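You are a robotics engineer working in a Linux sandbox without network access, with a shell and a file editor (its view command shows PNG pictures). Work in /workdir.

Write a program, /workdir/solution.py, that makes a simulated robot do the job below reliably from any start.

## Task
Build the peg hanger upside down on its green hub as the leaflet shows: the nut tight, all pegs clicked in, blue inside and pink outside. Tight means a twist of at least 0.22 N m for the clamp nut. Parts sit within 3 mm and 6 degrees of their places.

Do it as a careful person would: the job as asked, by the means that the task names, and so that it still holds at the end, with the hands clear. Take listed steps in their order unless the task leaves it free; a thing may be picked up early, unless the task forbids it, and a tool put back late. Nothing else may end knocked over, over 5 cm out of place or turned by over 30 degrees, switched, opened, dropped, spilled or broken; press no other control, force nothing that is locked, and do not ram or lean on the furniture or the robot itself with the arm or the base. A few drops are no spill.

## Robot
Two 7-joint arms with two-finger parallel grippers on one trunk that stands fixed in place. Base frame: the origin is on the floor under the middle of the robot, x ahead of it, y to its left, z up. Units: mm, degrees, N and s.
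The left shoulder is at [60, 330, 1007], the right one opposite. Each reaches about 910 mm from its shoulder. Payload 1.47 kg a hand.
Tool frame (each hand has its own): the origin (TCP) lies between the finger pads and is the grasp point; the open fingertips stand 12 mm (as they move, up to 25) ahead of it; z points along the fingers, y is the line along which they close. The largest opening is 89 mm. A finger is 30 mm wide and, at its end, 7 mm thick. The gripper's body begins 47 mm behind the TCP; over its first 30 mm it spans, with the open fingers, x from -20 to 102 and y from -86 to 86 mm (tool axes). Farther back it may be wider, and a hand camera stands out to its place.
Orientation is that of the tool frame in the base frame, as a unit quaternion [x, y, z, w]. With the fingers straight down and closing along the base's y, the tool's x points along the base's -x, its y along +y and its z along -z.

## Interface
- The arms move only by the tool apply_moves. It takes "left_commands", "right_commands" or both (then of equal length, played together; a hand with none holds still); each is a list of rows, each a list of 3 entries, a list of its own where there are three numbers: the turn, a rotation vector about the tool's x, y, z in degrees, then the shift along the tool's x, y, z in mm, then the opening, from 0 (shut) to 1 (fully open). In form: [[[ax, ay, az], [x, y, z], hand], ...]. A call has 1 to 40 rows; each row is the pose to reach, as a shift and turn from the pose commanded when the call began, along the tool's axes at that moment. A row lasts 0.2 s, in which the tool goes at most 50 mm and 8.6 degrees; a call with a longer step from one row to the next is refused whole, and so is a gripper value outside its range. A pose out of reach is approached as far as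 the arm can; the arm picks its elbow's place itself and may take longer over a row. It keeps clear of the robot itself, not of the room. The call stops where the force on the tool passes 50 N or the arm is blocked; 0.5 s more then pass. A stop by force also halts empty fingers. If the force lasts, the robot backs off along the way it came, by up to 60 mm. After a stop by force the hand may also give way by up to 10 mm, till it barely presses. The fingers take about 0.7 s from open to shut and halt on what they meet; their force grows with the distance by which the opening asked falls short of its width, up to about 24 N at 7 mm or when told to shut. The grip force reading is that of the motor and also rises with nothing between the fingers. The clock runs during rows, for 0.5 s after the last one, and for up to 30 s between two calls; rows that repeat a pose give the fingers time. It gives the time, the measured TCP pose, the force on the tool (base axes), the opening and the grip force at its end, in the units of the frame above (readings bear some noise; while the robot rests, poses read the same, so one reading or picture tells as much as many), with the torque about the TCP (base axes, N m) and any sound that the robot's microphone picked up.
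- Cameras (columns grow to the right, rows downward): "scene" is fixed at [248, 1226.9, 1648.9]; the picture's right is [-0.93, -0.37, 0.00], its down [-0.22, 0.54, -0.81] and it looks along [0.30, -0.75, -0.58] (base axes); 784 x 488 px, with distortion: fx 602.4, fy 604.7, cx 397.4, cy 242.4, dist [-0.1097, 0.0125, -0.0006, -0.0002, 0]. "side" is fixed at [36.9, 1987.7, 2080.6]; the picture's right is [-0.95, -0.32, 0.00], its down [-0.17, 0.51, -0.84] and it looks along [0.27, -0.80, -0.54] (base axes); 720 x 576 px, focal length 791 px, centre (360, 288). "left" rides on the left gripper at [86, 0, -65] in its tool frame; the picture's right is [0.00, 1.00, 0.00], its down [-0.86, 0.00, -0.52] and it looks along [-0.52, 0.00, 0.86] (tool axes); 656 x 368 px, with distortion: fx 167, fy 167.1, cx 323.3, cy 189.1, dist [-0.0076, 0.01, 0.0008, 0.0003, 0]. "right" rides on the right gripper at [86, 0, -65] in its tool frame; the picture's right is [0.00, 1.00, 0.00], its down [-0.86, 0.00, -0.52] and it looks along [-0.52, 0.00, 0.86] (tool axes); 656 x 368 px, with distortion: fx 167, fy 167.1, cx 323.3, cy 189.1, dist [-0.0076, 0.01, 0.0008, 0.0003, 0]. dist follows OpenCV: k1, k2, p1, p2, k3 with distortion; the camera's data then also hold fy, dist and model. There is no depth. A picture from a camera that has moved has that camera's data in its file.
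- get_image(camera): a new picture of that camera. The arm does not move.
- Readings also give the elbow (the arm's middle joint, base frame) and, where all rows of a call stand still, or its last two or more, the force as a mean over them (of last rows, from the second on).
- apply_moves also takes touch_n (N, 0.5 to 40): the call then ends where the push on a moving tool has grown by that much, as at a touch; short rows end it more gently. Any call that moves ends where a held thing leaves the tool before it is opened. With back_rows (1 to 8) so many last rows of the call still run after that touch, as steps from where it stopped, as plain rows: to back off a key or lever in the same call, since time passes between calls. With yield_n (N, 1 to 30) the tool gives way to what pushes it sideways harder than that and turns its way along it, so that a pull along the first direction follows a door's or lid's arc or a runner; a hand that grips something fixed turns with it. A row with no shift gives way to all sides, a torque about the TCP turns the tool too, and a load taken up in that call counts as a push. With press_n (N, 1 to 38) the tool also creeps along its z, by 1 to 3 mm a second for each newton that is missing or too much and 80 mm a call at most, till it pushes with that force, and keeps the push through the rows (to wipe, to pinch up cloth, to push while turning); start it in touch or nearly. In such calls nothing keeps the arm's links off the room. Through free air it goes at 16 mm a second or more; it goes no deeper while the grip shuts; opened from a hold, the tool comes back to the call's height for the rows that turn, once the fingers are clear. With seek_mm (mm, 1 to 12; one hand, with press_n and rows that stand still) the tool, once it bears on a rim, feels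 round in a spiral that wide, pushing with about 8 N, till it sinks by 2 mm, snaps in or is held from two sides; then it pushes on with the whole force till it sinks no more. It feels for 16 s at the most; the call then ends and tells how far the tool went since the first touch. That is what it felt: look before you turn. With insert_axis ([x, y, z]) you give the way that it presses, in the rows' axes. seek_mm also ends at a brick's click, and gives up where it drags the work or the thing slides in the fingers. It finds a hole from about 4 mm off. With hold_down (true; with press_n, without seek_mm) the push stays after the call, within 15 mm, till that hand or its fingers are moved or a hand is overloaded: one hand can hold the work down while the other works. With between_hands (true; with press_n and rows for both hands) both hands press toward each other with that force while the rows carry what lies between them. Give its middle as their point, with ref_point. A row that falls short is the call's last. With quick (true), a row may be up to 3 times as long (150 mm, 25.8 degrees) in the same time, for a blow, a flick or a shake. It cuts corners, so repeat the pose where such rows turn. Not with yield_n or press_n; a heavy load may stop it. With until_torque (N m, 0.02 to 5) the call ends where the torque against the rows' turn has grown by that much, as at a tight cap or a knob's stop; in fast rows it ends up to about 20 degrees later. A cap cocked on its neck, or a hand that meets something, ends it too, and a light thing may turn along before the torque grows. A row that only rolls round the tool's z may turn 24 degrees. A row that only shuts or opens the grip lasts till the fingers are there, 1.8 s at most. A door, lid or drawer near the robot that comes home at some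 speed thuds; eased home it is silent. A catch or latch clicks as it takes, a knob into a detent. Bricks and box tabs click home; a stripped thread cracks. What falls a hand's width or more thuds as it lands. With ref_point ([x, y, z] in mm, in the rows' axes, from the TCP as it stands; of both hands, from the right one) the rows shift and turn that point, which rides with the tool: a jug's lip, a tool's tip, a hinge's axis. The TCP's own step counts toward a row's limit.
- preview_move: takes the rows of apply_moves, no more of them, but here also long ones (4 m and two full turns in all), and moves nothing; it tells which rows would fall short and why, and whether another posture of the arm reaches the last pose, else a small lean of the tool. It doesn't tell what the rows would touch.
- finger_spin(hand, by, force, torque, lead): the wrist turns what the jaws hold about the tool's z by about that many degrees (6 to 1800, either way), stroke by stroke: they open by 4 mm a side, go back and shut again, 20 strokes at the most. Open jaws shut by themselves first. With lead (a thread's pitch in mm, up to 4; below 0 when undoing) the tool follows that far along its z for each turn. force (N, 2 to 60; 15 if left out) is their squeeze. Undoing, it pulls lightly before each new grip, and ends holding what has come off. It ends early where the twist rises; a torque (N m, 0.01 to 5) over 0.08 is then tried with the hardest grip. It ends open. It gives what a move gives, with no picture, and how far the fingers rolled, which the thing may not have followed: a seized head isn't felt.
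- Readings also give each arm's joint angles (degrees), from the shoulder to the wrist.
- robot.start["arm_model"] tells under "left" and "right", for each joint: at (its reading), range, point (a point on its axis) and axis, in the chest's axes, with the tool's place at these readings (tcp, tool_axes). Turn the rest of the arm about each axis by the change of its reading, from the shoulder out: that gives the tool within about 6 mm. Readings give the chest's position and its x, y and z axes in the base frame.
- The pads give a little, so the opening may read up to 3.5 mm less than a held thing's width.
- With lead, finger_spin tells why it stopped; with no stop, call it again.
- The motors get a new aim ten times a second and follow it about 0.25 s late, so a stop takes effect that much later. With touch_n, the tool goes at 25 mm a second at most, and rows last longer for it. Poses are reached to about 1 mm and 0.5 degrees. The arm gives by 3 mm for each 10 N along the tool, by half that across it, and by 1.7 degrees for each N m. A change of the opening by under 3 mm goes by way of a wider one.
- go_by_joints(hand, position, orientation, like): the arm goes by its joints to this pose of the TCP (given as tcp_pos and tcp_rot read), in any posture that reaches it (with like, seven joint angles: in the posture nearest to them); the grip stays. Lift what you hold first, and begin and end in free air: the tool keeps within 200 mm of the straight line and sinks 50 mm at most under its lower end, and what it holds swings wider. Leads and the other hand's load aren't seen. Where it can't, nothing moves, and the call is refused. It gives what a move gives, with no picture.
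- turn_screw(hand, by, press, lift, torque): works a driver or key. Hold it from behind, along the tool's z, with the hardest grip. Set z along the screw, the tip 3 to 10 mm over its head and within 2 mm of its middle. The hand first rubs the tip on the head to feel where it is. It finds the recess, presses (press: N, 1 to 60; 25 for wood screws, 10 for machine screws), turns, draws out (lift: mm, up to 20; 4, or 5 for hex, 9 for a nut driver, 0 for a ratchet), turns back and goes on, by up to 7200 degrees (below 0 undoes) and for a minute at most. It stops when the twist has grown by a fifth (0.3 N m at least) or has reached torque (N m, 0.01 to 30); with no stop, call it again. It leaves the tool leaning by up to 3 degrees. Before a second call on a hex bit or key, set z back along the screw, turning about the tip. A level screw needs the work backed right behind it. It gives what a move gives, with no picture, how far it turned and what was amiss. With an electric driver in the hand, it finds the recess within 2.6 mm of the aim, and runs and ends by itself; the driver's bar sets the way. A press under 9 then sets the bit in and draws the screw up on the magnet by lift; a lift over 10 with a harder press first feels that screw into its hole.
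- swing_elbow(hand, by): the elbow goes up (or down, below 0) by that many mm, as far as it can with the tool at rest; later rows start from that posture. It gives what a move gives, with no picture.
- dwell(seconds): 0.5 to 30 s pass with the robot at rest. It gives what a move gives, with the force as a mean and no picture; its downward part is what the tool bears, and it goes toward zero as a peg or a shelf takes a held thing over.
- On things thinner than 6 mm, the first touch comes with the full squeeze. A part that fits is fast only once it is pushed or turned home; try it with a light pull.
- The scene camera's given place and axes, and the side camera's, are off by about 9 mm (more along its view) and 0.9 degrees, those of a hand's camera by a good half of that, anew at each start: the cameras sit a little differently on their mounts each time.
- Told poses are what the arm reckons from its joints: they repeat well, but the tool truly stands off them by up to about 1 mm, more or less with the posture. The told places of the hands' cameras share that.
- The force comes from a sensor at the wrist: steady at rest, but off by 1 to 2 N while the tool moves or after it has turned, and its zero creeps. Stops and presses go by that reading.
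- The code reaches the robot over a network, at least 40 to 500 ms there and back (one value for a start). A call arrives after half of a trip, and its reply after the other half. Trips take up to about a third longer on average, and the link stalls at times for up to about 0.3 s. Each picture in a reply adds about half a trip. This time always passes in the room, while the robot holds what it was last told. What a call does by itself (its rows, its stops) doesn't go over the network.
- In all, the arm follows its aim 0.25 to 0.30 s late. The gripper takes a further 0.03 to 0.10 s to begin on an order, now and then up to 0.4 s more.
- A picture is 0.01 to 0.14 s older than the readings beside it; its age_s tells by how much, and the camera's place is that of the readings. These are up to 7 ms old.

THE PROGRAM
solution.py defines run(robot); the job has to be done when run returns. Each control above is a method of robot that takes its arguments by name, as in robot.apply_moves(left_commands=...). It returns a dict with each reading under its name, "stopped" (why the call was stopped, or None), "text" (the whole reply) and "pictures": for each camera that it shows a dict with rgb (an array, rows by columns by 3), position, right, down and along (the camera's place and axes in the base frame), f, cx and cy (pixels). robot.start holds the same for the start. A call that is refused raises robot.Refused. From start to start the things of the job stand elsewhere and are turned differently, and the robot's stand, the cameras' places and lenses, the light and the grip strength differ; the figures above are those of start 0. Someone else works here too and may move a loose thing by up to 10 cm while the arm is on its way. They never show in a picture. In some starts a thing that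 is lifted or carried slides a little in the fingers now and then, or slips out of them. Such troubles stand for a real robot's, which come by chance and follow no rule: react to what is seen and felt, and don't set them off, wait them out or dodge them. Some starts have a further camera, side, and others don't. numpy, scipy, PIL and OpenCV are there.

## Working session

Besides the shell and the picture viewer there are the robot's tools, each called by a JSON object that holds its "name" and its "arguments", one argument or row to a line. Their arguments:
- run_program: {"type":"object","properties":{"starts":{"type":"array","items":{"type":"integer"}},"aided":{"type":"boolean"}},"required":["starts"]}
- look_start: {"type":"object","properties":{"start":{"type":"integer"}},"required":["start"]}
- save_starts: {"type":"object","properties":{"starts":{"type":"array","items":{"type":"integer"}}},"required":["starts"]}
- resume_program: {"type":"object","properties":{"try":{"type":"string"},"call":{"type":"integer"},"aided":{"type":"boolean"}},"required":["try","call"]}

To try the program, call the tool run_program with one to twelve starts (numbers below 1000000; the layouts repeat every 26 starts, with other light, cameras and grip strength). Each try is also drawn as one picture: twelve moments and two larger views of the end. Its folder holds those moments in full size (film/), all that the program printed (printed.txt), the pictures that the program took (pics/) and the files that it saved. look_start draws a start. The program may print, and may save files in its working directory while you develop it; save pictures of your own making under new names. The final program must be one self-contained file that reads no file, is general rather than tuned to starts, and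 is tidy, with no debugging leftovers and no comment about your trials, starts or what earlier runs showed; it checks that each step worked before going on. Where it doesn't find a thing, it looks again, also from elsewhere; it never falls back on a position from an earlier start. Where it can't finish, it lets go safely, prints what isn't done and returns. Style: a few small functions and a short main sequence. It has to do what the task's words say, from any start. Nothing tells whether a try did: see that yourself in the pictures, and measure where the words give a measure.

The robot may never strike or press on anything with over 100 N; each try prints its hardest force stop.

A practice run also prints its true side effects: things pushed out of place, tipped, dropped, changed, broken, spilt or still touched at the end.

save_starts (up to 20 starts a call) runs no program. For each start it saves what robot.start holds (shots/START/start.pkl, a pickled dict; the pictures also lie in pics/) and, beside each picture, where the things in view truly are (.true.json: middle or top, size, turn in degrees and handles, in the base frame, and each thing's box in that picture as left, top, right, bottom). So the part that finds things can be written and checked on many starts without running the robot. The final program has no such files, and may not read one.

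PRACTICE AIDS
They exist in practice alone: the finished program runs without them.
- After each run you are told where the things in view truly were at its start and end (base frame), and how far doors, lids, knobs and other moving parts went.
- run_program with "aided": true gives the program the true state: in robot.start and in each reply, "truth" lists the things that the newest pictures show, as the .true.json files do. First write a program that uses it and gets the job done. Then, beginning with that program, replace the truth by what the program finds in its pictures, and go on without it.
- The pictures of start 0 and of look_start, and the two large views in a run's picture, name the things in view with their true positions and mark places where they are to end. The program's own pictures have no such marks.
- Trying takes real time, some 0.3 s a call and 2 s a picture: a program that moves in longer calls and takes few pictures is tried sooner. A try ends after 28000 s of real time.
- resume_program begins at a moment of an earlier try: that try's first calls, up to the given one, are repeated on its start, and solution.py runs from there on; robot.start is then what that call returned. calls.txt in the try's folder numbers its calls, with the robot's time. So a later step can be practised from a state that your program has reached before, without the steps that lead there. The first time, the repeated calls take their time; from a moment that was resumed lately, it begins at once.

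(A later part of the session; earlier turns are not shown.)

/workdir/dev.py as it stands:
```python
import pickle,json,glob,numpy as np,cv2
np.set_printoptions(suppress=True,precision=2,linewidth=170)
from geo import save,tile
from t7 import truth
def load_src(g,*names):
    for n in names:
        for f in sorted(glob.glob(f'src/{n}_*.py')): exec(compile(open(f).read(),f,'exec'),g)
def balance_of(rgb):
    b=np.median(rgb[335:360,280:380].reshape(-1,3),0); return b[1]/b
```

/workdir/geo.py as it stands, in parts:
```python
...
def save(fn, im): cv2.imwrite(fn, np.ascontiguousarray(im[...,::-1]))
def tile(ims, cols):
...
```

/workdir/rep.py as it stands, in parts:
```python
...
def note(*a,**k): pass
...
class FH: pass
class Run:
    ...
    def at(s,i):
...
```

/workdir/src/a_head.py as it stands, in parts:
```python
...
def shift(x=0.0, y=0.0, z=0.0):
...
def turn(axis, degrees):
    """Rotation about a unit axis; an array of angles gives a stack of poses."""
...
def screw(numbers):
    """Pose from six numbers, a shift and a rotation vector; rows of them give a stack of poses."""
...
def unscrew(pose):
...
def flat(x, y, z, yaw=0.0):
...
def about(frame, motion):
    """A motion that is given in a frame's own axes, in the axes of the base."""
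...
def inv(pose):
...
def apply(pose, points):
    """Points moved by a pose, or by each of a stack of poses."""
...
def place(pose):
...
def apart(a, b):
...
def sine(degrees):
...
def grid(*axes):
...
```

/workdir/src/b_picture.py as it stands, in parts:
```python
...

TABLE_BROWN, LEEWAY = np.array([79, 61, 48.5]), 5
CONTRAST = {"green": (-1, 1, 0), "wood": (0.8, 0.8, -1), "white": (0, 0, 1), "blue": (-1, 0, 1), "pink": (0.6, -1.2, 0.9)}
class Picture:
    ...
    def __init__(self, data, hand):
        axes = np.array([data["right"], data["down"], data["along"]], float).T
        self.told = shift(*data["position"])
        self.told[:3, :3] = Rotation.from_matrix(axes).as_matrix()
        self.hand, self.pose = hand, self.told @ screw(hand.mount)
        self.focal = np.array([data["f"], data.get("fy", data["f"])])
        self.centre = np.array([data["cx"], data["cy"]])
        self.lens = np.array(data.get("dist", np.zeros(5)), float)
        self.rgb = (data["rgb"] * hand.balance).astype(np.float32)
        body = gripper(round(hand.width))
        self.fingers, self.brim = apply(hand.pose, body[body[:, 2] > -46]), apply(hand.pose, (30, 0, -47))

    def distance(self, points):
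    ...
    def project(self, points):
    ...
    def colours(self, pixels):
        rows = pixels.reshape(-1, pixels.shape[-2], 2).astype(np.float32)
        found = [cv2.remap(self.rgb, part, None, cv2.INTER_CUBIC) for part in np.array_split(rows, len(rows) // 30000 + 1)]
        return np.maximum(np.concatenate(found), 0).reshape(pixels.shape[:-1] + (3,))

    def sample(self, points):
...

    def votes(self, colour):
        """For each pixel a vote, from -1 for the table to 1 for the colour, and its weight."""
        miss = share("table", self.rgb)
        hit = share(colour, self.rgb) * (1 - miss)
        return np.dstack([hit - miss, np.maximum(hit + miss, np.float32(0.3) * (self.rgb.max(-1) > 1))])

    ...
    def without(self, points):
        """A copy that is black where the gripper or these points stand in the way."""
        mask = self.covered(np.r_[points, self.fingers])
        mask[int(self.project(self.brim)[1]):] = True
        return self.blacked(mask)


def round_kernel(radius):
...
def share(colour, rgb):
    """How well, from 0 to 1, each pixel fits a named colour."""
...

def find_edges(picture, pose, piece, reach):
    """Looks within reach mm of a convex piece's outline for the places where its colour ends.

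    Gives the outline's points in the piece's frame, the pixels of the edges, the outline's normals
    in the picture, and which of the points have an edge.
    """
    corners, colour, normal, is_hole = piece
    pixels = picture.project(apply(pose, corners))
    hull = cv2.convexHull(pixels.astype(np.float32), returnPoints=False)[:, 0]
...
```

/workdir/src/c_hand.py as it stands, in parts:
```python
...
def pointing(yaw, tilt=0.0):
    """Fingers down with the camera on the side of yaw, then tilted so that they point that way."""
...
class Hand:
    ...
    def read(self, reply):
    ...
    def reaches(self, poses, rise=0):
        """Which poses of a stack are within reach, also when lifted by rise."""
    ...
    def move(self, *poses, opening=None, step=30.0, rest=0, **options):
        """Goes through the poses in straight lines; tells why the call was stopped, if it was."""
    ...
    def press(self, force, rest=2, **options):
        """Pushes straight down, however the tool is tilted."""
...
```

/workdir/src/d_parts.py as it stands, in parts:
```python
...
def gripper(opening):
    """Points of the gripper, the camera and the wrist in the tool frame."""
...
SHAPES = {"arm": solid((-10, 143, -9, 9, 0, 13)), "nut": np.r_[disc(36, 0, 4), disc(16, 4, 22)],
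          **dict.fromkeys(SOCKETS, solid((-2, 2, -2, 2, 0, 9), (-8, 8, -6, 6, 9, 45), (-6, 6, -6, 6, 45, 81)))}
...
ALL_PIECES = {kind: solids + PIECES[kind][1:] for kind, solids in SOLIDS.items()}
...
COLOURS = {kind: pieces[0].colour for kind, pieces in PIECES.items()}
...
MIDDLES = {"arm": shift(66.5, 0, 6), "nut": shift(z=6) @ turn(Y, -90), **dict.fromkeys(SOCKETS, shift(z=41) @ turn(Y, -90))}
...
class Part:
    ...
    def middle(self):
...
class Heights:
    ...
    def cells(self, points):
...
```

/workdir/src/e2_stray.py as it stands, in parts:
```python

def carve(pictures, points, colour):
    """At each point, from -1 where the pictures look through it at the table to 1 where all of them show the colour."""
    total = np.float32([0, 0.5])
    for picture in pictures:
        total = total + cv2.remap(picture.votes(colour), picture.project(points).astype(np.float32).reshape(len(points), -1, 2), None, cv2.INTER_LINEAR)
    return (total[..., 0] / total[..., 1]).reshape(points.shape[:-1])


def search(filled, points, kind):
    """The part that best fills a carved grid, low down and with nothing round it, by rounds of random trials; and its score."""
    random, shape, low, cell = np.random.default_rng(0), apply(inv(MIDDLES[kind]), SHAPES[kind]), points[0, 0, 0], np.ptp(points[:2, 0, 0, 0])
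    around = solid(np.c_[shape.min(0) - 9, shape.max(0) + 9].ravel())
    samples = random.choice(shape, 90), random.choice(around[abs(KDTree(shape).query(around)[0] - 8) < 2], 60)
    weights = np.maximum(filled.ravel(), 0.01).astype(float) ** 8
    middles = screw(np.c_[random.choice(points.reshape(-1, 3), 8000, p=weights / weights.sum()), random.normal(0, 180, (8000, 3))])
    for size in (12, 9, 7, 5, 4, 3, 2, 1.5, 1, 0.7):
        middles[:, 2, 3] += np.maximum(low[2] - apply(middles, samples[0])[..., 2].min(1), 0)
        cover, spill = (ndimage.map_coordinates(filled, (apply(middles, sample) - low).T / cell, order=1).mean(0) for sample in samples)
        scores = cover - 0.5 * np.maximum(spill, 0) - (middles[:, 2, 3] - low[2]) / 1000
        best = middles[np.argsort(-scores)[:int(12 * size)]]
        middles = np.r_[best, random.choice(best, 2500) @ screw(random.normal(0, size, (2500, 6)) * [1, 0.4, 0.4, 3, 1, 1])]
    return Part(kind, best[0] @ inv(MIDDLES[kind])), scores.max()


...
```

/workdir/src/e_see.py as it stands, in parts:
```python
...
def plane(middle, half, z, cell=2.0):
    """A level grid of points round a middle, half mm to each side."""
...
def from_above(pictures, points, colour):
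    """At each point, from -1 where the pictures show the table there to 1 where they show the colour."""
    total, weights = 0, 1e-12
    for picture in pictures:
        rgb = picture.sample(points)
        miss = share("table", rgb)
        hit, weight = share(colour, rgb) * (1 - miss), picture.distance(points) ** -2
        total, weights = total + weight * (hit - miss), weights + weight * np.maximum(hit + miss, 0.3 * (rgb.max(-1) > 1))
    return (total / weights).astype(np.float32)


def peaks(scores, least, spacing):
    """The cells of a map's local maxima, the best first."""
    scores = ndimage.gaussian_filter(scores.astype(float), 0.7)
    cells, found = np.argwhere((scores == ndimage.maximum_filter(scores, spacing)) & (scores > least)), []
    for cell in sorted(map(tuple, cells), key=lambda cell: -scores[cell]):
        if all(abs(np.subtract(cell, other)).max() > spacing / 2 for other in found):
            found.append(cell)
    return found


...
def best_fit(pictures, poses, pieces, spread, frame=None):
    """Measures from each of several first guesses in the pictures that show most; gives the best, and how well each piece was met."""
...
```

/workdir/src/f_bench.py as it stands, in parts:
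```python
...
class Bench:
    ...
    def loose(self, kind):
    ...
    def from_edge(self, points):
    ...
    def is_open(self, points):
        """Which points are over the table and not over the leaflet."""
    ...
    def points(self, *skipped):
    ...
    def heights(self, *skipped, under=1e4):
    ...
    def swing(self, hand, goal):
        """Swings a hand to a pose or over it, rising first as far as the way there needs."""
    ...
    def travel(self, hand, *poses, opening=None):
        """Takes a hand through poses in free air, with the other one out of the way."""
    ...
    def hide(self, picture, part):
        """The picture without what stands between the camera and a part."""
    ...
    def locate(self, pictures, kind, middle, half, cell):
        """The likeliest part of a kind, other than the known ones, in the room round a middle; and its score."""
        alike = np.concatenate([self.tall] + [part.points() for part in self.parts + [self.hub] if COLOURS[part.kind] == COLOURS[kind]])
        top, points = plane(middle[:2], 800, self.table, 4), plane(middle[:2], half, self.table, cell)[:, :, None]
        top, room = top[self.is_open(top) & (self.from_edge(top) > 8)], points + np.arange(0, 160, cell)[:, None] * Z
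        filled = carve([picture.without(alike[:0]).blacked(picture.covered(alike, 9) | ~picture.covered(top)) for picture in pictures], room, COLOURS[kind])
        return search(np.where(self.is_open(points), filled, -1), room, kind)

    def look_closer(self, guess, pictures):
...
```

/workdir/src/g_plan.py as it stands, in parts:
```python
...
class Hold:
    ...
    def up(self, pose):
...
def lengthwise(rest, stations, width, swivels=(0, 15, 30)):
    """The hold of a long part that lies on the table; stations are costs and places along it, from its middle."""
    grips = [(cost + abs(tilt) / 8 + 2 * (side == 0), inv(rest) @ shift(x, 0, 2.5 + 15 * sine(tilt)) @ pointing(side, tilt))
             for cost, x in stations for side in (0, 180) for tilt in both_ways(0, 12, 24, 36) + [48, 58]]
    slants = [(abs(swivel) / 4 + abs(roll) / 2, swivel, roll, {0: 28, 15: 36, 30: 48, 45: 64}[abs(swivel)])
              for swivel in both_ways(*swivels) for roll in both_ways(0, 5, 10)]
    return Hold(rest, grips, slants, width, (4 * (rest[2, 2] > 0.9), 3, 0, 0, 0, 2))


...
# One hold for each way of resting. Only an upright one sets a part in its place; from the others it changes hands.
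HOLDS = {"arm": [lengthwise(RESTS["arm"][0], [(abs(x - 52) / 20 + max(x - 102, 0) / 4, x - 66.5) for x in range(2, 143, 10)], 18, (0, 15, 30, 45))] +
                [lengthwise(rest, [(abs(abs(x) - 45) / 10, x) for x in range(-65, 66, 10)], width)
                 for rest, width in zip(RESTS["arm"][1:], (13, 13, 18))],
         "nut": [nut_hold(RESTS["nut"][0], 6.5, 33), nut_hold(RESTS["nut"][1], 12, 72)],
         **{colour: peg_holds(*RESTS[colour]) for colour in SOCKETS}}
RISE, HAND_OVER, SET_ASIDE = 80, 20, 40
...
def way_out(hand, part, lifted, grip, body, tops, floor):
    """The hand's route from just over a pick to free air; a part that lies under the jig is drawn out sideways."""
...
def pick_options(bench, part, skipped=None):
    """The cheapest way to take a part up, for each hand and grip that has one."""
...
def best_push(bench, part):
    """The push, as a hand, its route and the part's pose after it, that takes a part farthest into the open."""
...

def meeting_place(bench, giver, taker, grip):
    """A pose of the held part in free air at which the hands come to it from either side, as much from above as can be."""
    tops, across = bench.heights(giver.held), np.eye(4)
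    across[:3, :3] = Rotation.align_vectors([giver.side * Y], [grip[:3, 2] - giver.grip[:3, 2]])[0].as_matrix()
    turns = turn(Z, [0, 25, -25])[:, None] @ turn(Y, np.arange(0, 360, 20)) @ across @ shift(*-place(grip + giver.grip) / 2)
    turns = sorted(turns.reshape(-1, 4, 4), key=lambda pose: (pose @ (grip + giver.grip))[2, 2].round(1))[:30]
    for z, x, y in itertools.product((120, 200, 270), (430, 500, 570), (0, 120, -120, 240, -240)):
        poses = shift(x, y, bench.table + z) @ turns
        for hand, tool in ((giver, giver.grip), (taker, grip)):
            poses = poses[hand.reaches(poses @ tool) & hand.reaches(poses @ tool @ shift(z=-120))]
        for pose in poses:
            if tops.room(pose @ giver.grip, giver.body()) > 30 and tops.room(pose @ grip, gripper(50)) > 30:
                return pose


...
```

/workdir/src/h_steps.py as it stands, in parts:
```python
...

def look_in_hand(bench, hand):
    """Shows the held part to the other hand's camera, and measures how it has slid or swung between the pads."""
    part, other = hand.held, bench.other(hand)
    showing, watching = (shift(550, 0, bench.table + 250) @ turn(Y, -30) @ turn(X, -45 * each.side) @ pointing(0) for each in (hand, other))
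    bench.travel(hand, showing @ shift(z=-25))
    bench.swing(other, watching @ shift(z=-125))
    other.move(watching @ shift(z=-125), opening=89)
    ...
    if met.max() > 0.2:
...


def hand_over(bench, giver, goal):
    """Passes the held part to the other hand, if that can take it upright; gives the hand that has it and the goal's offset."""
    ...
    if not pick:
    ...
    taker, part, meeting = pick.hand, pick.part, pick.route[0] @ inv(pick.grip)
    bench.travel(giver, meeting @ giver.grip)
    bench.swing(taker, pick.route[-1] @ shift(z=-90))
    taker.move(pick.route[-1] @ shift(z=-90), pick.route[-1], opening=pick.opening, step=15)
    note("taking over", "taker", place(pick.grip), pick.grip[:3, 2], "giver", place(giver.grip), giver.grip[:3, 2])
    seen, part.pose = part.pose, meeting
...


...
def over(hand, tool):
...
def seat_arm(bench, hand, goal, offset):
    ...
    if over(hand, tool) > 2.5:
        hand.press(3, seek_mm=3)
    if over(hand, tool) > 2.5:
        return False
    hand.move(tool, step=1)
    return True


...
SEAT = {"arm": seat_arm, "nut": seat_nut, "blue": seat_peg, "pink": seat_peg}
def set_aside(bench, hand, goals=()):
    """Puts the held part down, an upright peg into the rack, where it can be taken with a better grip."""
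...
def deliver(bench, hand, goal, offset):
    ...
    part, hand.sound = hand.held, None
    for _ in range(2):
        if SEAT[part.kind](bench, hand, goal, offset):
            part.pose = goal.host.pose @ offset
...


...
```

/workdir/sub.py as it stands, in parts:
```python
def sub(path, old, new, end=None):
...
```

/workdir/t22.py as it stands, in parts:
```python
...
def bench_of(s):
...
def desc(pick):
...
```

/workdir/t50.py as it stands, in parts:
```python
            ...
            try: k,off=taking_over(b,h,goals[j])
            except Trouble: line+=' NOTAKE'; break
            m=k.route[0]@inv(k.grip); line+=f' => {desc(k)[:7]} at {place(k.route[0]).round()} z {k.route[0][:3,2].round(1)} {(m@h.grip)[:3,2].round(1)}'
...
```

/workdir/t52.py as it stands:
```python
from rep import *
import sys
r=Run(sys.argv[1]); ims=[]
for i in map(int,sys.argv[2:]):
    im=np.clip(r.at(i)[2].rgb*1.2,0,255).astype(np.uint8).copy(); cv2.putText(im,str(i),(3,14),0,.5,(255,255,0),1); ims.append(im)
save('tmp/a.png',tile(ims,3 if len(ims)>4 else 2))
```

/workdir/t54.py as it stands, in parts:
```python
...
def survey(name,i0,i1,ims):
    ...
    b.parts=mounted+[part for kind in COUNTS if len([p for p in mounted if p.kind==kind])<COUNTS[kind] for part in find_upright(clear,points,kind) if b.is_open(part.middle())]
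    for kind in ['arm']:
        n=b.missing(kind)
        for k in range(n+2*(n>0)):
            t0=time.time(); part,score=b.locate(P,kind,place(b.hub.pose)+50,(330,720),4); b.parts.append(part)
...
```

View /workdir/tmp/a.png

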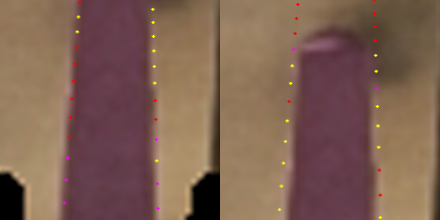

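```bash
cd /workdir && export OMP_NUM_THREADS=1; cp -r src old/v3a; python - <<'E'
from sub import sub
B='src/b_picture.py'
sub(B,'''        self.rgb = (data["rgb"] * hand.balance).astype(np.float32)
''','''        self.raw, self.balance = np.asarray(data["rgb"], np.uint8), np.float32(hand.balance)
''')
sub(B,'''        found = [cv2.remap(self.rgb, part, None, cv2.INTER_CUBIC) for part in np.array_split(rows, len(rows) // 30000 + 1)]
        return np.maximum(np.concatenate(found), 0).reshape(pixels.shape[:-1] + (3,))
''','''        found = [cv2.remap(np.float32(self.raw), part, None, cv2.INTER_CUBIC) for part in np.array_split(rows, len(rows) // 30000 + 1)]
        return np.maximum(np.concatenate(found), 0).reshape(pixels.shape[:-1] + (3,)) * self.balance
''')
sub(B,'    def votes(self, colour):','''    def depths(self, points, radius=3.6):
        """For each pixel the distance to the nearest of the balls round the points, in steps of 4 mm up to FAR."""
        image, pixels = np.full(self.raw.shape[:2], 255, np.uint8), self.project(points).round().astype(int)
        seen, distances = ((pixels >= 0) & (pixels < image.shape[::-1])).all(1), self.distance(points)
        stretch = 1 + (((pixels - self.centre) / self.focal) ** 2).sum(1)
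        sizes = np.clip(radius * self.focal[0] * stretch / distances, 2, 2.5 * radius).round()
        for size in np.unique(sizes[seen]):
            dots, chosen = np.full_like(image, 255), seen & (sizes == size)
            np.minimum.at(dots, tuple(pixels[chosen].T[::-1]), np.uint8(np.minimum(distances[chosen] / 4, 254)))
            image = np.minimum(image, cv2.erode(dots, round_kernel(size)))
        return np.where(image < 255, 4 * np.float32(image), FAR)

    def covered(self, points, radius=3.6):
        return self.depths(points, radius) < FAR

    def blacked(self, mask):
        other = copy.copy(self)
        other.raw = self.raw * ~mask[..., None]
        return other

    def without(self, points=()):
        """A copy that is black where the gripper or these points stand in the way."""
        mask = self.covered(np.vstack([*[points] * (len(points) > 0), self.fingers]))
''','        mask[int(self.project(self.brim)')
sub(B,'np.vstack([*[points] * (len(points) > 0), self.fingers])','np.r_[np.reshape(points, (-1, 3)), self.fingers]')
sub(B,'TABLE_BROWN, LEEWAY = np.array([79, 61, 48.5]), 5','TABLE_BROWN, LEEWAY, FAR = np.array([79, 61, 48.5]), 5, 1e4')
sub(B,'def find_edges(','''def votes(colour, rgb):
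    """For each pixel a vote, from -1 for the table to 1 for the colour, and its weight."""
    miss = share("table", rgb)
    hit = share(colour, rgb) * (1 - miss)
    return np.stack([hit - miss, np.maximum(hit + miss, np.float32(0.3) * (rgb.max(-1) > 1))], -1)


def find_edges(''')
E='src/e_see.py'
sub(E,'''    total, weights = 0, 1e-12
    for picture in pictures:''','''    total = sum(votes(colour, picture.sample(points)) / picture.distance(points)[..., None] ** 2 for picture in pictures)
    return np.float32(total[..., 0] / (total[..., 1] + 1e-12))


''','def peaks(')
S='src/e2_stray.py'
sub(S,'def carve(','''def carve(pictures, points, colour, known):
    """At each point, from -1 where the pictures look through it at the table to 1 where all show the colour; known points hide."""
    total = np.tile(np.float32([0, 0.5]), points.shape[:-1] + (1,))
    for picture in pictures:
        image = np.dstack([votes(colour, picture.raw * picture.balance), picture.depths(known) + 8])
        for layer, sums in zip(points, total):
            found = cv2.remap(image, np.float32(picture.project(layer)), None, cv2.INTER_LINEAR)
            sums += found[..., :2] * (picture.distance(layer)[..., None] < found[..., 2:])
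    return total[..., 0] / total[..., 1]


''','def search(')
F='src/f_bench.py'
sub(F,'''        filled = carve([picture.without(alike[:0]).blacked(picture.covered(alike, 9) | ~picture.covered(top)) for picture in pictures], room, COLOURS[kind])
        return search(np.where(self.is_open(points), filled, -1), room, kind)
''','''        pictures = [picture.without().blacked(picture.covered(alike, 9) | ~picture.covered(top)) for picture in pictures]
        return search(np.where(self.is_open(points), carve(pictures, room, COLOURS[kind], self.points()), -1), room, kind)
''')
G='src/g_plan.py'
sub(G,'''    grips = [(cost + abs(tilt) / 8 + 2 * (side == 0), inv(rest) @ shift(x, 0, 2.5 + 15 * sine(tilt)) @ pointing(side, tilt))
''','''    grips = [(cost + abs(tilt) / 8 + 2 * (side == 0),
              inv(rest) @ flat(x, 0, 2.5 + 15 * sine(tilt), side) @ shift(13 * np.sign(tilt) * sine(tilt)) @ pointing(0, tilt))
''')
sub(G,'for x in range(2, 143, 10)]','for x in range(2, 133, 10)]')
sub(G,'def meeting_place(','''def clearings(bench):
    """Places on the table between the arms, first the open ones, where a part that falls is easy to take up."""
    spots = plane((530, 30), (150, 450), bench.table, 60).reshape(-1, 3)
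    room = np.minimum(KDTree(bench.fixed[:, :2]).query(spots[:, :2])[0], bench.from_edge(spots) - 40)
    return spots[np.argsort(abs(spots[:, 1]) / 20 - np.minimum(room, 110))]


def meeting_place(''')
sub(G,'''    for z, x, y in itertools.product((120, 200, 270), (430, 500, 570), (0, 120, -120, 240, -240)):
        poses = shift(x, y, bench.table + z) @ turns
''','''    for spot, z in itertools.product(clearings(bench), (120, 190, 260)):
        poses = shift(*spot + z * Z) @ turns
''')
H='src/h_steps.py'
sub(H,'def look_in_hand(','''def meet(bench, holder, other, pose, tool, opening):
    """Takes the held part to a pose, and the other hand from behind to a pose of its tool near by."""
    bench.travel(holder, pose @ holder.grip)
    bench.swing(other, tool @ shift(z=-90))
    other.move(tool @ shift(z=-90), tool, opening=opening, step=15)


def look_in_hand(bench, hand):
    """Shows the held part to the other hand's camera, and measures how it has slid or swung between the pads."""
    part, other = hand.held, bench.other(hand)
    watching = hand.grip @ shift(z=25) @ turn(X, 90 * hand.side) @ shift(z=-125)
    pose = meeting_place(bench, hand, other, watching)
    if pose is None:
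        return
    meet(bench, hand, other, pose, pose @ watching, 89)
    picture, pads = other.picture().without(apply(hand.pose, gripper(round(hand.width)))), hand.pose @ shift(z=15)
    slides = grid(range(-21, 22, 3), [0], range(-21, 22, 3), [0], range(-70, 71, 4), [0]).reshape(-1, 6)
    poses = about(pads, screw(slides)) @ part.pose
    rgb = picture.sample(apply(poses, SHAPES[part.kind][::5]))
    cover = ((2 * share(COLOURS[part.kind], rgb) - 1) * (rgb.max(-1) > 1)).mean(1) - abs(slides).sum(1) / 1000
    seen, met = best_fit([picture], [poses[cover.argmax()], part.pose], ALL_PIECES[part.kind], (3, 0, 3, 0, 3, 0), pads)
    note("shown", slides[cover.argmax()], round(cover.max(), 2), unscrew(inv(pads) @ seen @ inv(part.pose) @ pads), met, place(hand.pose), part=seen, kind=part.kind)
    if met.max() > 0.2:
        hand.grip, part.pose = inv(seen) @ hand.pose, seen


''','def hand_over(')
sub(H,'''    bench.travel(giver, meeting @ giver.grip)
    bench.swing(taker, pick.route[-1] @ shift(z=-90))
    taker.move(pick.route[-1] @ shift(z=-90), pick.route[-1], opening=pick.opening, step=15)
''','''    meet(bench, giver, taker, meeting, pick.route[-1], pick.opening)
''')
sub(H,'''        hand.press(3, seek_mm=3)
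    if over(hand, tool) > 2.5:
        return False
    hand.move(tool, step=1)
''','''        hand.press(3, seek_mm=3)
    if over(hand, tool) > 5.5:
        return False
    hand.move(tool, step=1, touch_n=8)
''')
sub(H,'''    for _ in range(2):
        if SEAT[part.kind]''','''    for attempt in range(3):
        if attempt:
            look_in_hand(bench, hand)
        if SEAT[part.kind]''')
sub(H,'''            try:
                look_in_hand(bench, hand)
                set_aside(bench, hand)''','''            try:
                look_in_hand(bench, hand)
                set_aside(bench, hand)''')
E
grep -n "\.rgb" src/* rep.py off.py t52.py t56.py geo.py | head -20; sed -n '/^def from_above/,/^def peaks/p' src/e_see.py; sed -n '/def without/,/^def round_k/p' src/b_picture.py
```

```text
off.py:22:    im=cv2.resize(np.clip(p.rgb*1.2,0,255).astype(np.uint8),None,fx=k,fy=k,interpolation=cv2.INTER_CUBIC); U=[]
t52.py:5:    im=np.clip(r.at(i)[2].rgb*1.2,0,255).astype(np.uint8).copy(); cv2.putText(im,str(i),(3,14),0,.5,(255,255,0),1); ims.append(im)
t56.py:8:    im=np.pad(np.clip(p.rgb*1.3,0,255).astype(np.uint8),((200,200),(200,200),(0,0)))[c[1]+200-w:c[1]+200+w,c[0]+200-w:c[0]+200+w]
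geo.py:5:        s.rgb = pic['rgb']
geo.py:31:        return cv2.remap(s.rgb, uv[...,0], uv[...,1], interp)
def from_above(pictures, points, colour):
    """At each point, from -1 where the pictures show the table there to 1 where they show the colour."""
    total = sum(votes(colour, picture.sample(points)) / picture.distance(points)[..., None] ** 2 for picture in pictures)
    return np.float32(total[..., 0] / (total[..., 1] + 1e-12))


def peaks(scores, least, spacing):
    def without(self, points=()):
        """A copy that is black where the gripper or these points stand in the way."""
        mask = self.covered(np.r_[np.reshape(points, (-1, 3)), self.fingers])
        mask[int(self.project(self.brim)[1]):] = True
        return self.blacked(mask)


def round_kernel(radius):
```

```bash
cd /workdir && export OMP_NUM_THREADS=1; sed -i 's/p\.rgb\*/p.raw*p.balance*/' off.py t56.py; sed -i 's/r.at(i)\[2\].rgb\*1.2/r.at(i)[2].raw*r.at(i)[2].balance*1.2/' t52.py
cat > t63.py <<'E'
# replay of look_in_hand on recorded pictures
from rep import *
import rep,sys,glob
def err(part,T):
    name,c={'arm':('hanger arm',(66.5,0,7)),'nut':('clamp nut',(0,0,11))}.get(part.kind,('swivel peg',(0,0,40.3))); c=apply(part.pose,c)
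    t=min((t for t in T if t['name']==name),key=lambda t:np.linalg.norm(c-t['centre']),default=None)
    return None if t is None else ((c-t['centre']).round(1).tolist(),round(np.degrees(np.arccos(part.pose[2,2]))-t['tilt'],1))
for d in sys.argv[1:]:
    L=open(f'runs/{d}/trace.txt').read().split('\n'); ids=[int(L[i-1].split()[3]) for i,l in enumerate(L) if '# shown' in l]
    if not ids: continue
    r=Run(d)
    for i in ids:
        b,o,p,T=r.at(i); st=r.P[i]['state']['hands'][int(o.name=='left')]; h=FH(); h.__dict__.update(st); h.held=b.parts[h.held]; h.side=-1 if o.name=='left' else 1
        o.picture=lambda:p; b.other=lambda _:o; rep.meeting_place=lambda *a:np.eye(4); rep.meet=lambda *a:None
        rep.note=lambda *a,**k:print('   ',a[1],a[2],a[3].round(1),a[4].round(2)[:4]); e0=err(h.held,T)
        rep.look_in_hand(b,h); print(d,i,h.held.kind,e0,'->',err(h.held,T))
E
python t63.py 032_start{0,1,16,23} 029_start3 030_start3 031_start3 2>&1 | tail -32
cat > t64.py <<'E'
# replay of a coarse search: t64.py RUN kind nth
from rep import *
import sys,resource
r=Run(sys.argv[1]); L=open(r.dir+'/trace.txt').read().split('\n'); kind=sys.argv[2]
for n in map(int,sys.argv[3:]):
    k=[i for i,l in enumerate(L) if '# coarse '+kind in l][n]; j=max([0]+[i for i in range(k) if 'TROUBLE' in L[i]]); e=[i for i in range(k,len(L)) if '# survey' in L[i]][0]
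    ids=[int(l.split()[3]) for l in L[j:k] if ' pic ' in l]; nxt=ids[-1]+1
    b=r.at(nxt)[0]; P=[r.at(i)[2] for i in ids]; T={tuple(t['centre']):t for i in ids for t in r.P[i]['truth']}.values()
    if 'fine' in ''.join(L[k+1:e]): b.parts.pop()
    t0=time.time(); part,score=b.locate(P,kind,place(b.hub.pose)+50,(330,720),4); t=min(T,key=lambda t:np.linalg.norm(part.middle()-t['centre']))
    print(L[k].strip(),'=>',round(score,2),(part.middle()-t['centre']).round(1),t['name'],t['tilt'],len(P),f'{time.time()-t0:.0f}s',resource.getrusage(0).ru_maxrss//1000,'MB')
E
python t64.py 032_start23 pink 0 3 5 6 7
```

```text
    [21.  0.  0.  0. -2.  0.] 0.63 [ 0.5  0.   0.1  0.  -0.   0. ] [0.52 0.   0.   0.  ]
032_start0 65 arm ([-1.3, -0.4, -0.5], np.float64(-0.5)) -> ([-0.8, -0.5, -0.3], np.float64(-0.5))
    [-12.   0.   3.   0.  -2.   0.] 0.2 [-13.2  -0.    3.8  -0.    1.3  -0. ] [0.2  0.75]
032_start1 86 pink ([10.7, -3.8, 6.6], np.float64(-1.0)) -> ([0.6, -1.1, -2.4], np.float64(-0.2))
    [0. 0. 0. 0. 2. 0.] 0.21 [0.  0.  0.4 0.  0.5 0. ] [0.3  0.19]
032_start1 168 pink ([0.1, -1.5, -0.4], np.float64(0.7)) -> ([0.3, -1.1, -0.7], np.float64(1.0))
    [-6.  0.  0.  0.  2.  0.] 0.88 [ 0.1  0.   2.6 -0.  -0.5  0. ] [0.47 0.   0.31 0.  ]
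032_start16 55 arm ([-0.1, 2.2, 2.4], np.float64(2.4)) -> ([0.9, 0.4, 0.9], np.float64(2.2))
    [0. 0. 0. 0. 2. 0.] 0.34 [-1.   0.   1.7  0.   0.  -0. ] [0.29 0.69]
032_start23 118 pink ([-0.7, -0.9, 1.5], np.float64(1.8)) -> ([-1.0, 0.3, -0.1], np.float64(1.9))
    [ 3.  0. -3.  0.  2.  0.] 0.1 [ 2.7  0.  -1.   0.   1.1 -0. ] [0.3  0.44]
032_start23 121 pink ([-3.0, 0.6, -1.9], np.float64(-0.2)) -> ([-0.8, 1.2, -0.0], np.float64(0.5))
    [  3.   0.  -3.   0. -18.   0.] 0.11 [-0.3 -0.  -0.7  0.  -3.5  0. ] [0.12 0.31]
032_start23 185 pink ([-0.2, -0.7, 0.1], np.float64(-1.4)) -> ([-1.2, 0.4, 0.8], np.float64(-4.1))
    [ 0.  0. -3.  0.  2.  0.] 0.2 [ 0.2  0.  -0.8  0.  -0.1  0. ] [0.42 0.  ]
032_start23 188 pink ([-0.7, -0.0, -1.1], np.float64(0.8)) -> ([-0.8, 0.6, -0.5], np.float64(0.7))
# coarse pink 0.64 ERR [-0.4 -0.6  0.4] yaw 21.9 tilt 91 => 0.71 [ 0.4 -0.3  0.3] swivel peg 91 24 6s 548 MB
# coarse pink -0.03 ERR [-2.3  0.   2.7] yaw 89.0 tilt 94 => 0.59 [-4.3 -0.7  2.1] swivel peg 94 29 7s 548 MB
# coarse pink 0.02 ERR [-2.7 -0.6  0.7] yaw 113.7 tilt 94 => 0.67 [-3.2 -0.6  1. ] swivel peg 94 29 8s 548 MB
# coarse pink 0.03 ERR [-13.    8.3  15.9] yaw -31.2 tilt 94 => 0.62 [-0.7  2.2  2.3] swivel peg 94 24 7s 548 MB
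# coarse pink 0.04 ERR [-13.7   8.3  15.8] yaw -33.4 tilt 94 => 0.63 [-3.8  0.4  1.7] swivel peg 94 24 7s 548 MB
```

```bash
cd /workdir && export OMP_NUM_THREADS=1; sed -i "s/for kind in \['arm'\]:/for kind in COUNTS:/; s/range(n+2\*(n>0))/range(n+(n>0))/" t54.py; (timeout 560 python t54.py $(ls runs | grep '^021' | head -4) > tmp/o1.txt 2>&1 &); timeout 560 python t54.py $(ls runs | grep '^021' | tail -4) > tmp/o2.txt 2>&1; sleep 10; cat tmp/o1.txt tmp/o2.txt | cut -c6- | awk '{printf "%s | ", $0; if (NR%3==0) print ""}'
```

```text
27 blue  0.76 [67, -168, -66] err 2 t 94 | 27 blue  0.73 [60, -239, -65] err 2 t 94 | 27 blue  0.67 [72, -108, -65] err 2 t 91 | 
27 blue EXTRA 0.04 [-92, 192, -63] err 341 t 91 | 27 pink  0.62 [84, -354, -24] err 2 t 14 | 27 pink  0.61 [-45, -209, -64] err 3 t 94 | 
27 pink EXTRA -0.01 [401, -402, -67] err 324 t 14 | 28 arm  0.84 [-71, 187, -50] err 901 t None | 28 arm  0.76 [-65, 54, 7] err 934 t None | 
28 arm  0.75 [-8, 246, -54] err 946 t None | 28 arm  0.36 [-18, 154, -57] err 918 t None | 28 arm EXTRA 0.21 [94, 553, -61] err 1118 t None | 
28 nut  0.89 [-36, -177, -56] err 912 t None | 28 nut EXTRA -0.00 [9, 20, -43] err 932 t None | 28 blue  0.78 [7, -212, -66] err 937 t None | 
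28 blue  0.77 [27, -143, -66] err 936 t None | 28 blue  0.73 [31, -357, -51] err 1004 t None | 28 blue EXTRA -0.02 [-27, 692, -50] err 1139 t None | 
28 pink  0.79 [-35, -84, -65] err 892 t None | 28 pink  0.72 [183, -162, -65] err 1041 t None | 28 pink  0.27 [15, -83, -63] err 923 t None | 
28 pink EXTRA 0.02 [-51, -87, -65] err 883 t None | 30 arm  0.83 [-75, 165, -55] err 3 t 9 | 30 arm  0.78 [-8, -19, 15] err 3 t 120 | 
30 arm  0.63 [-16, 144, -62] err 4 t 90 | 30 arm EXTRA -0.00 [277, -678, -64] err 720 t 120 | 30 blue  0.75 [19, -108, -64] err 3 t 94 | 
30 blue  0.68 [3, -331, -54] err 3 t 91 | 30 blue EXTRA -0.01 [420, 701, -67] err 903 t 94 | 30 pink  0.72 [92, -344, -23] err 4 t 15 | 
30 pink EXTRA -0.01 [400, -400, -67] err 318 t 15 | 34 blue  0.81 [20, -149, -64] err 3 t 94 | 34 blue  0.80 [119, 88, -65] err 2 t 91 | 
34 blue  0.74 [61, -214, -66] err 1 t 91 | 34 blue EXTRA -0.02 [-184, 683, -51] err 668 t 91 | 34 pink  0.87 [18, -228, -63] err 9 t 91 | 
34 pink  0.77 [93, -221, -66] err 3 t 94 | 34 pink  0.57 [31, -215, -46] err 20 t 82 | 34 pink EXTRA 0.01 [53, -225, -65] err 13 t 82 | 
35 blue  0.81 [-142, 68, -64] err 4 t 91 | 35 blue  0.81 [28, -133, -65] err 3 t 91 | 35 blue  0.74 [77, -75, -65] err 4 t 91 | 
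35 blue EXTRA 0.05 [379, 686, -63] err 808 t 91 | 43 nut  0.76 [72, -79, -39] err 4 t 68 | 43 nut EXTRA 0.00 [2, 16, -45] err 121 t 68 | 
43 blue  0.77 [-37, -177, -66] err 2 t 91 | 43 blue  0.79 [-30, -235, -66] err 2 t 91 | 43 blue  0.71 [-46, -298, -50] err 2 t 94 | 
43 blue EXTRA -0.01 [-39, -237, -67] err 10 t 91 | 47 arm  0.66 [140, 98, -63] err 6 t 90 | 47 arm  0.62 [-72, 132, -62] err 6 t 90 | 
47 arm  0.51 [-16, 178, -64] err 3 t 90 | 47 arm EXTRA 0.18 [-25, 203, -45] err 32 t 90 | 47 blue  0.68 [43, -344, -23] err 4 t 17 | 
47 blue  0.62 [-21, -329, -54] err 3 t 91 | 47 blue EXTRA -0.02 [-181, 688, -50] err 639 t 102 | 47 pink  0.66 [-85, 57, -60] err 3 t 102 | 
47 pink  0.60 [52, -219, -65] err 2 t 91 | 47 pink  0.38 [22, -288, -26] err 2 t 19 | 47 pink EXTRA -0.01 [404, -404, -67] err 368 t 17 | 
```

```bash
cd /workdir && export OMP_NUM_THREADS=1; (timeout 560 python t22.py 11 12 16 21 22 25 0 1 20 > tmp/o1.txt 2>&1 &); sed -i "s/except Trouble: line+=' NOTAKE'; break/except Trouble: pass\n            if not k: line+=' NOTAKE'; break/" t50.py; timeout 400 python t50.py "blue pink arm" 5 30 > tmp/o2.txt 2>&1; sleep 30; cat tmp/o1.txt tmp/o2.txt
```

```text
11 [692.   0.] | l102r10x119 l49t12 l77t24 l60t36w-30 l52 | r6 | r54t32 r54t32 r54 r54 r54 | r72t48 r72t48 r54t8 r54 r54 27s
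12 [642.  50.] | BLOCKED l55t12x40 BLOCKED l52 BLOCKED l52 BLOCKED l52 BLOCKED FAIL | l6 | l62t16 r54t24 r54 r54 r54 | l54t48 r54>[-110. -345.] r54>[-110. -345.] r54>[-110. -345.] r54>[-110. -345.] r54>[-110. -345.] r54>[-110. -345.] r54>[-110. -345.] r54>[-110. -345.] 65s
16 [642.  50.] | BLOCKED l52 BLOCKED l52 BLOCKED l52 BLOCKED l52 BLOCKED FAIL | l6 | r54t24 r72t48y20 r54 r54 r54 | l54t48 r54>[-110. -345.] r54>[-110. -345.] r54>[-110. -345.] r54>[-110. -345.] r54>[-110. -345.] r54>[-110. -345.] r54>[-110. -345.] r54>[-110. -345.] 39s
start31 blue  0.87 [-8, -218, -65] err 10 t 94
start31 blue  0.78 [-16, -127, -66] err 2 t 91
start31 blue  0.72 [-25, -321, -52] err 3 t 91
start31 blue  0.40 [10, -238, -67] err 11 t 91
start31 blue EXTRA -0.00 [-60, -206, -67] err 45 t 94
start31 pink  0.77 [8, -179, -66] err 3 t 94
start31 pink  0.64 [92, -285, -23] err 4 t 15
start31 pink  0.60 [-31, -242, -64] err 7 t 94
start31 pink  0.56 [-88, -392, -66] err 3 t 91
start31 pink EXTRA -0.01 [393, -399, -67] err 325 t 15
0 arm rest0 [136. 150.] g1 l52x20 5s
1 arm rest3 [ 21. -52.] g5 NOPICK 4s
2 pink rest3 [-175.   32.] g5 l27 => r72t8w- at [502. 217. 849.] z [ 0.1  0.7 -0.7] [ 0.1 -0.7 -0.7] 3s
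3 arm rest1 [ 23. 177.] g2 l122 => r52w-58 at [ 587. -133.  829.] z [ 0.2  0.7 -0.7] [ 0.2 -0.7 -0.7] 3s
4 arm rest3 [-19. 215.] g3 l112 => r55t12w at [612. 276. 937.] z [ 0.   1.  -0.1] [ 0.  -1.  -0.1] 1s
5 blue rest4 [ 115. -247.] g1 r19 => l62t16w at [494. 382. 847.] z [ 0.  -0.7 -0.7] [ 0.   0.7 -0.7] 2s
6 blue rest1 [-40. -61.] g5 NOPICK 3s
7 arm rest2 [-12. 100.] g1 l82r10x60 => r47t24w at [634. 220. 849.] z [ 0.   0.7 -0.7] [ 0.  -0.7 -0.7] 4s
8 arm rest1 [ 55. 198.] g2 l112x20 => r52w-88 at [479. 275. 841.] z [-0.3  0.6 -0.7] [ 0.3 -0.6 -0.7] 4s
9 arm rest3 [171. 219.] g3 l24t12 => r60t36w at [567. 340. 894.] z [ 0.2  0.9 -0.4] [ 0.2 -0.9 -0.4] 1s
10 blue rest3 [-23.  45.] g5 NOPICK 3s
11 arm rest2 [120. 190.] g2 l109t12 => r57t24w at [642. 212. 849.] z [ 0.1  0.7 -0.7] [ 0.1 -0.7 -0.7] 1s
12 pink rest3 [   3. -147.] g3 r24t24 => l62t16r at [624. 386. 844.] z [ 0.2 -0.8 -0.5] [ 0.2  0.8 -0.5] 4s
13 arm rest3 [78. 95.] g5 l22x80 => r70t36w at [563. 345. 887.] z [ 0.   1.  -0.3] [ 0.  -1.  -0.3] 17s
14 pink rest1 [ -78. -138.] g1 r19t36 => l72t24w at [621. 257. 856.] z [-0.  -0.7 -0.8] [-0.   0.7 -0.8] 2s
15 arm rest1 [ 82. 298.] g1 l22 => r62w47r at [640. 227. 841.] z [ 0.   0.7 -0.7] [ 0.  -0.7 -0.7] 1s
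16 blue rest3 [ 110. -246.] g5 r19w-15x20 => l62t16w at [622. 382. 850.] z [ 0.3 -0.7 -0.6] [ 0.3  0.7 -0.6] 7s
17 pink rest3 [ 190. -226.] g1 r24t12 => l72t16w at [553. 321. 849.] z [ 0.1 -0.6 -0.8] [ 0.1  0.6 -0.8] 1s
18 blue rest4 [93. 32.] g1 NOPICK 2s
19 blue rest4 [ -40. -128.] g5 l27r5 => r72w-87 at [510. 219. 849.] z [-0.3  0.6 -0.7] [ 0.3 -0.6 -0.7] 2s
20 pink rest4 [  63. -194.] g2 r67w-15r10x20>[-120. -180.] l27 => r72t24w at [617. 278. 920.] z [ 0.5  0.6 -0.7] [-0.1 -0.7 -0.7] 6s
21 pink rest1 [  50. -193.] g4 r29t58w-38r5x20 => l62t8w- at [632. -94. 910.] z [-0.3 -1.  -0.1] [ 0.5  0.8 -0.1] 4s
22 arm rest1 [ 14. -76.] g4 r129t12x100 => l47t24w at [655. 214. 853.] z [ 0.1 -0.7 -0.7] [ 0.1  0.7 -0.7] 3s
23 arm rest0 [100. 322.] g5 l52 1s
24 arm rest0 [-49.  -9.] g4 NOPICK 5s
25 pink rest2 [  90. -216.] g3 r16t12 => l72t48w at [ 611.  258. 1000.] z [ 0.2 -0.9 -0.4] [ 0.2  0.9 -0.4] 2s
0 blue rest4 [ -28. -206.] g4 r27 => l72w129 at [614. 383. 847.] z [ 0.5 -0.7 -0.5] [ 0.5  0.7 -0.5] 1s
1 arm rest2 [ 88. 132.] g2 l4t12 => r55t12w at [600. 345. 895.] z [ 0.3  0.7 -0.7] [ 0.3 -0.7 -0.7] 2s
2 arm rest0 [-47.  92.] g1 l45t12x60 6s
3 pink rest1 [  27. -209.] g3 l22t12 => r72w-77 at [ 618. -149.  919.] z [ 0.1  0.8 -0.6] [ 0.1 -0.8 -0.6] 2s
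```

```bash
cd /workdir && export OMP_NUM_THREADS=1; pkill -f t22.py; pkill -f t54.py; sed -i 's/for x in range(2, 133, 10)\]/for x in [*range(2, 133, 10), 137, 142]]/' src/g_plan.py
cat > t65.py <<'E'
from t22 import *
for s in map(int,sys.argv[1:]):
    b=bench_of(s); part=min(b.loose('arm'),key=lambda p:apart(p.pose@MIDDLES['arm'],b.hub.pose)); rng=np.random.default_rng(0); pose=part.pose; line=f'{s}:'
    for k in range(5):
        part.pose=about(shift(*place(pose@MIDDLES['arm'])),flat(*rng.normal(0,.7,2),0,rng.normal(0,.4)))@pose
        picks=pick_options(b,part); line+=' '+(desc(min(picks.values(),key=lambda p:p.cost))+f'({len(picks)})' if picks else 'NONE')
    t=time.time(); r=best_push(b,part)
    if r: part.pose=r[2]; picks=pick_options(b,part); line+=f' | push {r[0].name} -> '+(desc(min(picks.values(),key=lambda p:p.cost)) if picks else 'NONE')
    print(line,f'{time.time()-t:.0f}s',flush=True)
E
(timeout 400 python t65.py 12 11 25 > tmp/p1.txt 2>&1 &); timeout 400 python t65.py 16 22 0 > tmp/p2.txt 2>&1; sleep 25; cat tmp/p1.txt tmp/p2.txt
```

```text
12: NONE NONE NONE NONE NONE | push left -> NONE 9s
11: l102r10x119(17) l112r10x119(14) l112r10x120(16) l112r10x119(16) l99t12r10x78(16) | push left -> l72x60 9s
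25: l62r5x40(57) l62r5x40(59) l52r5x40(60) l62r5x40(58) l62r5x40(57) | push left -> r55t12 0s
16: l132t48r3x36(1) l132t48r3x36(1) l57t24w11r9x40(3) l132t48r3x36(1) l132t48r3x36(1) | push left -> NONE 9s
22: r57t24(23) r57t24(23) r57t24(23) r57t24(23) r57t24(24) 10s
0: l2x20(123) l2x20(122) l2x20(125) l2x20(124) l2x20(126) | push left -> l52x20 3s
```

```bash
cd /workdir && export OMP_NUM_THREADS=1; grep -n -E "PLAN arm|TROUBLE|last look arm|in hand \[" runs/032_start12/trace.txt | cut -c1-220; sed -n '276,288p' runs/032_start12/trace.txt | cut -c1-200
cat > t66.py <<'E'
from t22 import *
from geo import save
s=int(sys.argv[1]); b=bench_of(s); part=min(b.loose('arm'),key=lambda p:apart(p.pose@MIDDLES['arm'],b.hub.pose)); hold=HOLDS['arm'][0]; tops=b.heights(part); floor=b.heights(part,under=45); out=[]
for hand,(cost,sw,roll,op) in itertools.product(b.hands,hold.slants):
    picks=hold.picks(part.pose,sw,roll,op)
    for i in np.flatnonzero(hand.reaches(picks,RISE)):
        out.append((round(float(tops.room(picks[i],gripper(op))),1),hand.name,sw,roll,round(hold.frames[i][0,3]),hold.frames[i][:3,2].round(2).tolist(),hold.frames[i][:3,0].round(2).tolist(),i,op))
for o in sorted(out,reverse=True)[:12]:
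    h=b.hands[o[1]=='right']; pick=hold.picks(part.pose,o[2],o[3],o[8])[o[7]]
    print(o[:7],way_out(h,part,shift(z=15)@pick,hold.grips[o[7]],gripper(o[8]),tops,floor) is not None)
im=np.clip((tops.tops-720)*2.5,0,255).astype(np.uint8); im=np.dstack([im]*3); im[tops.cells(part.points())+(0,)]=255
c=tops.cells(place(b.hub.pose)); save('tmp/a.png',cv2.resize(im[c[0]-110:c[0]+130,c[1]-110:c[1]+160][::-1,::-1],None,fx=2.5,fy=2.5,interpolation=0))
E
python t66.py 12
```

```text
225:   # PLAN arm rest 0 cost 22 left at [717.   49.  720.1] grip [142.    0.   11.3] tilt -36 side 180 slant [-1.  -3.9  2.9] exit [ 0. 40.  0.] goal [ 620.5   34.3  793.6 -144. ]
232:   # last look arm [0.32, 0.23, 0.0, 0.0, 0.0, 0.19] [0.94, 0.88, 1.0, 0.12] ERR [0.3 0.8 0.1] yaw -0.3 tilt 0
236:   # TROUBLE the fingers didn't get hold of the hanger arm
274:   # PLAN arm rest 0 cost 10 left at [761.5 188.1 720.1] grip [2.  0.  2.5] tilt 0 side 180 slant [ -0.  -0. -30.] exit [ 0. 60.  0.] goal None
281:   # last look arm [-2.66, 0.12, 0.0, 0.0, 0.0, -0.38] [0.27, 0.31, 0.0, 0.0] ERR [ 5.5 15.5  0.1] yaw 179.6 tilt 0
287:   # TROUBLE a part slipped out of the fingers
326:   # PLAN arm rest 0 cost 2 left at [547.3 215.3 720.1] grip [52.   0.   5.6] tilt 12 side 180 slant [ 0. -0. -0.] exit [-20.   34.6   0. ] goal [670.3  50.5 793.6   0. ]
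335:   # last look arm [-0.17, 0.77, 0.0, 0.0, 0.0, -0.08] [0.82, 1.0, 1.0, 1.0] ERR [0.1 1.2 0.1] yaw 0.1 tilt 0
348:   # in hand [-0.58, 1.01, -0.51, -0.0, 0.09, 0.03] [0.29, 1.0, 0.94, 0.56] ERR [0.  1.2 0.1] yaw 0.1 tilt 1
356:   # PLAN arm rest 0 cost 13 left at [724.8 112.4 720.1] grip [132.    0.    5.6] tilt -12 side 180 slant [ 0.  0. -0.] exit [20.  0.  0.] goal [ 620.5   34.3  793.6 -144. ]
362:   # last look arm [0.07, 0.24, 0.0, 0.0, 0.0, -0.12] [0.83, 0.88, 0.62, 1.0] ERR [0.7 0.8 0.1] yaw 0.2 tilt 0
373:   # in hand [1.14, 0.25, -0.0, 0.0, 0.01, 0.24] [0.61, 0.0, 1.0, 0.06] ERR [0.9 0.3 0.4] yaw -0.4 tilt 0
381:   # PLAN arm rest 0 cost 0 left at [484.9 187.3 720.1] grip [52.   0.   2.5] tilt 0 side 180 slant [ 0. -0. -0.] exit [0. 0. 0.] goal [651.3  24.3 793.6 -72. ]
388:   # last look arm [0.06, -0.21, 0.0, 0.0, 0.0, -0.09] [0.97, 1.0, 1.0, 1.0] ERR [0.7 0.3 0.1] yaw 0.3 tilt 0
399:   # in hand [1.32, 0.9, -0.24, -0.0, 0.07, -0.1] [0.34, 1.0, 0.81, 1.0] ERR [0.9 1.  0.7] yaw 0.4 tilt 0
407:   # PLAN arm rest 0 cost 0 left at [631.6 393.9 720.1] grip [52.   0.   2.5] tilt 0 side 180 slant [-0.  0.  0.] exit [0. 0. 0.] goal [620.5  66.6 793.6 144. ]
412:   # last look arm [0.11, 0.57, 0.0, 0.0, 0.0, -0.22] [0.96, 1.0, 1.0, 1.0] ERR [0.9 1.  0.1] yaw -0.1 tilt 0
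422:   # in hand [0.45, -0.54, 0.21, -0.0, 0.08, -0.03] [0.32, 1.0, 0.94, 1.0] ERR [0.6 0.3 0.3] yaw 0.1 tilt 0
430:   # PLAN arm rest 0 cost 0 left at [484.9 554.  720.1] grip [52.   0.   2.5] tilt 0 side 180 slant [-0.  0. -0.] exit [0. 0. 0.] goal [651.3  76.6 793.6  72. ]
436:   # last look arm [-0.4, 0.28, 0.0, 0.0, 0.0, 0.05] [0.88, 1.0, 1.0, 1.0] ERR [0.9 0.2 0.1] yaw 0.4 tilt 0
446:   # in hand [-0.54, -0.13, -0.76, -0.0, 0.08, 0.09] [0.29, 1.0, 1.0, 1.0] ERR [0.2 0.6 0.9] yaw -0.3 tilt 0
264 487.0 go_by r   [330.3, -519.4, 1057.2] F [0.4, 1.8, -0.8] w 88.9  
265 489.0 go_by l   [617.4, 444.3, 1025.0] F [-0.1, 0.5, -0.4] w 88.9  
266 490.9 go_by l   [760.7, 186.2, 826.0] F [0.3, 0.2, -0.3] w 88.9  
267 492.5 apply l 4r  [760.7, 185.6, 775.1] F [0.0, 0.4, -0.4] w 47.6  
268 pic left 61 
   # last look arm [-2.66, 0.12, 0.0, 0.0, 0.0, -0.38] [0.27, 0.31, 0.0, 0.0] ERR [ 5.5 15.5  0.1] yaw 179.6 tilt 0
269 495.5 apply l 9r {'touch_n': 5} [762.2, 188.8, 746.3] F [-0.1, -0.1, 0.2] w 47.6  
270 496.9 apply l 1r  [762.2, 188.7, 747.1] F [-0.1, 0.0, 0.9] w 17.9  
271 501.0 apply l 16r  [762.9, 249.0, 825.7] F [0.2, -0.2, -0.4] w 17.9  
272 503.4 apply l 1r  [762.4, 249.2, 840.6] F [0.1, -0.2, -0.5] w 17.9  cpu 1.4
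273 505.2 go_by l   [728.2, 258.9, 845.4] F [0.2, 0.4, 0.3] w 0.0 ['stopped (left hand): the held thing left the tool', 'JOINTS [0.0, 5.0, -1.0, -9.0, 1.0, 4.0, 15.0]'] 
   # TROUBLE a part slipped out of the fingers
274 506.4 apply l 1r  [729.0, 258.6, 875.6] F [0.2, 0.1, 0.4] w 0.0  
(2.3, 'left', -30, 5, 139, [-0.21, 0.0, -0.98], [-0.98, 0.0, 0.21]) True
(2.3, 'left', -30, 5, 134, [-0.21, 0.0, -0.98], [-0.98, 0.0, 0.21]) True
(2.3, 'left', -30, -5, 139, [-0.21, -0.0, -0.98], [0.98, -0.0, -0.21]) True
(2.3, 'left', -30, -5, 134, [-0.21, -0.0, -0.98], [0.98, -0.0, -0.21]) True
(2.1, 'left', 45, 10, 99, [-0.21, -0.0, -0.98], [0.98, -0.0, -0.21]) True
(2.1, 'left', 45, -10, 99, [-0.21, 0.0, -0.98], [-0.98, 0.0, 0.21]) True
(2.1, 'left', -45, 10, 139, [-0.21, 0.0, -0.98], [-0.98, 0.0, 0.21]) True
(2.1, 'left', -45, -10, 139, [-0.21, -0.0, -0.98], [0.98, -0.0, -0.21]) True
(-1.0, 'left', -45, 0, 142, [0.0, -0.0, -1.0], [1.0, 0.0, 0.0]) True
(-1.0, 'left', -45, 0, 142, [0.0, 0.0, -1.0], [-1.0, 0.0, 0.0]) True
(-2.1, 'left', -45, -5, 142, [0.0, -0.0, -1.0], [1.0, 0.0, 0.0]) True
(-2.2, 'left', -45, -10, 142, [0.0, -0.0, -1.0], [1.0, 0.0, 0.0]) True
```

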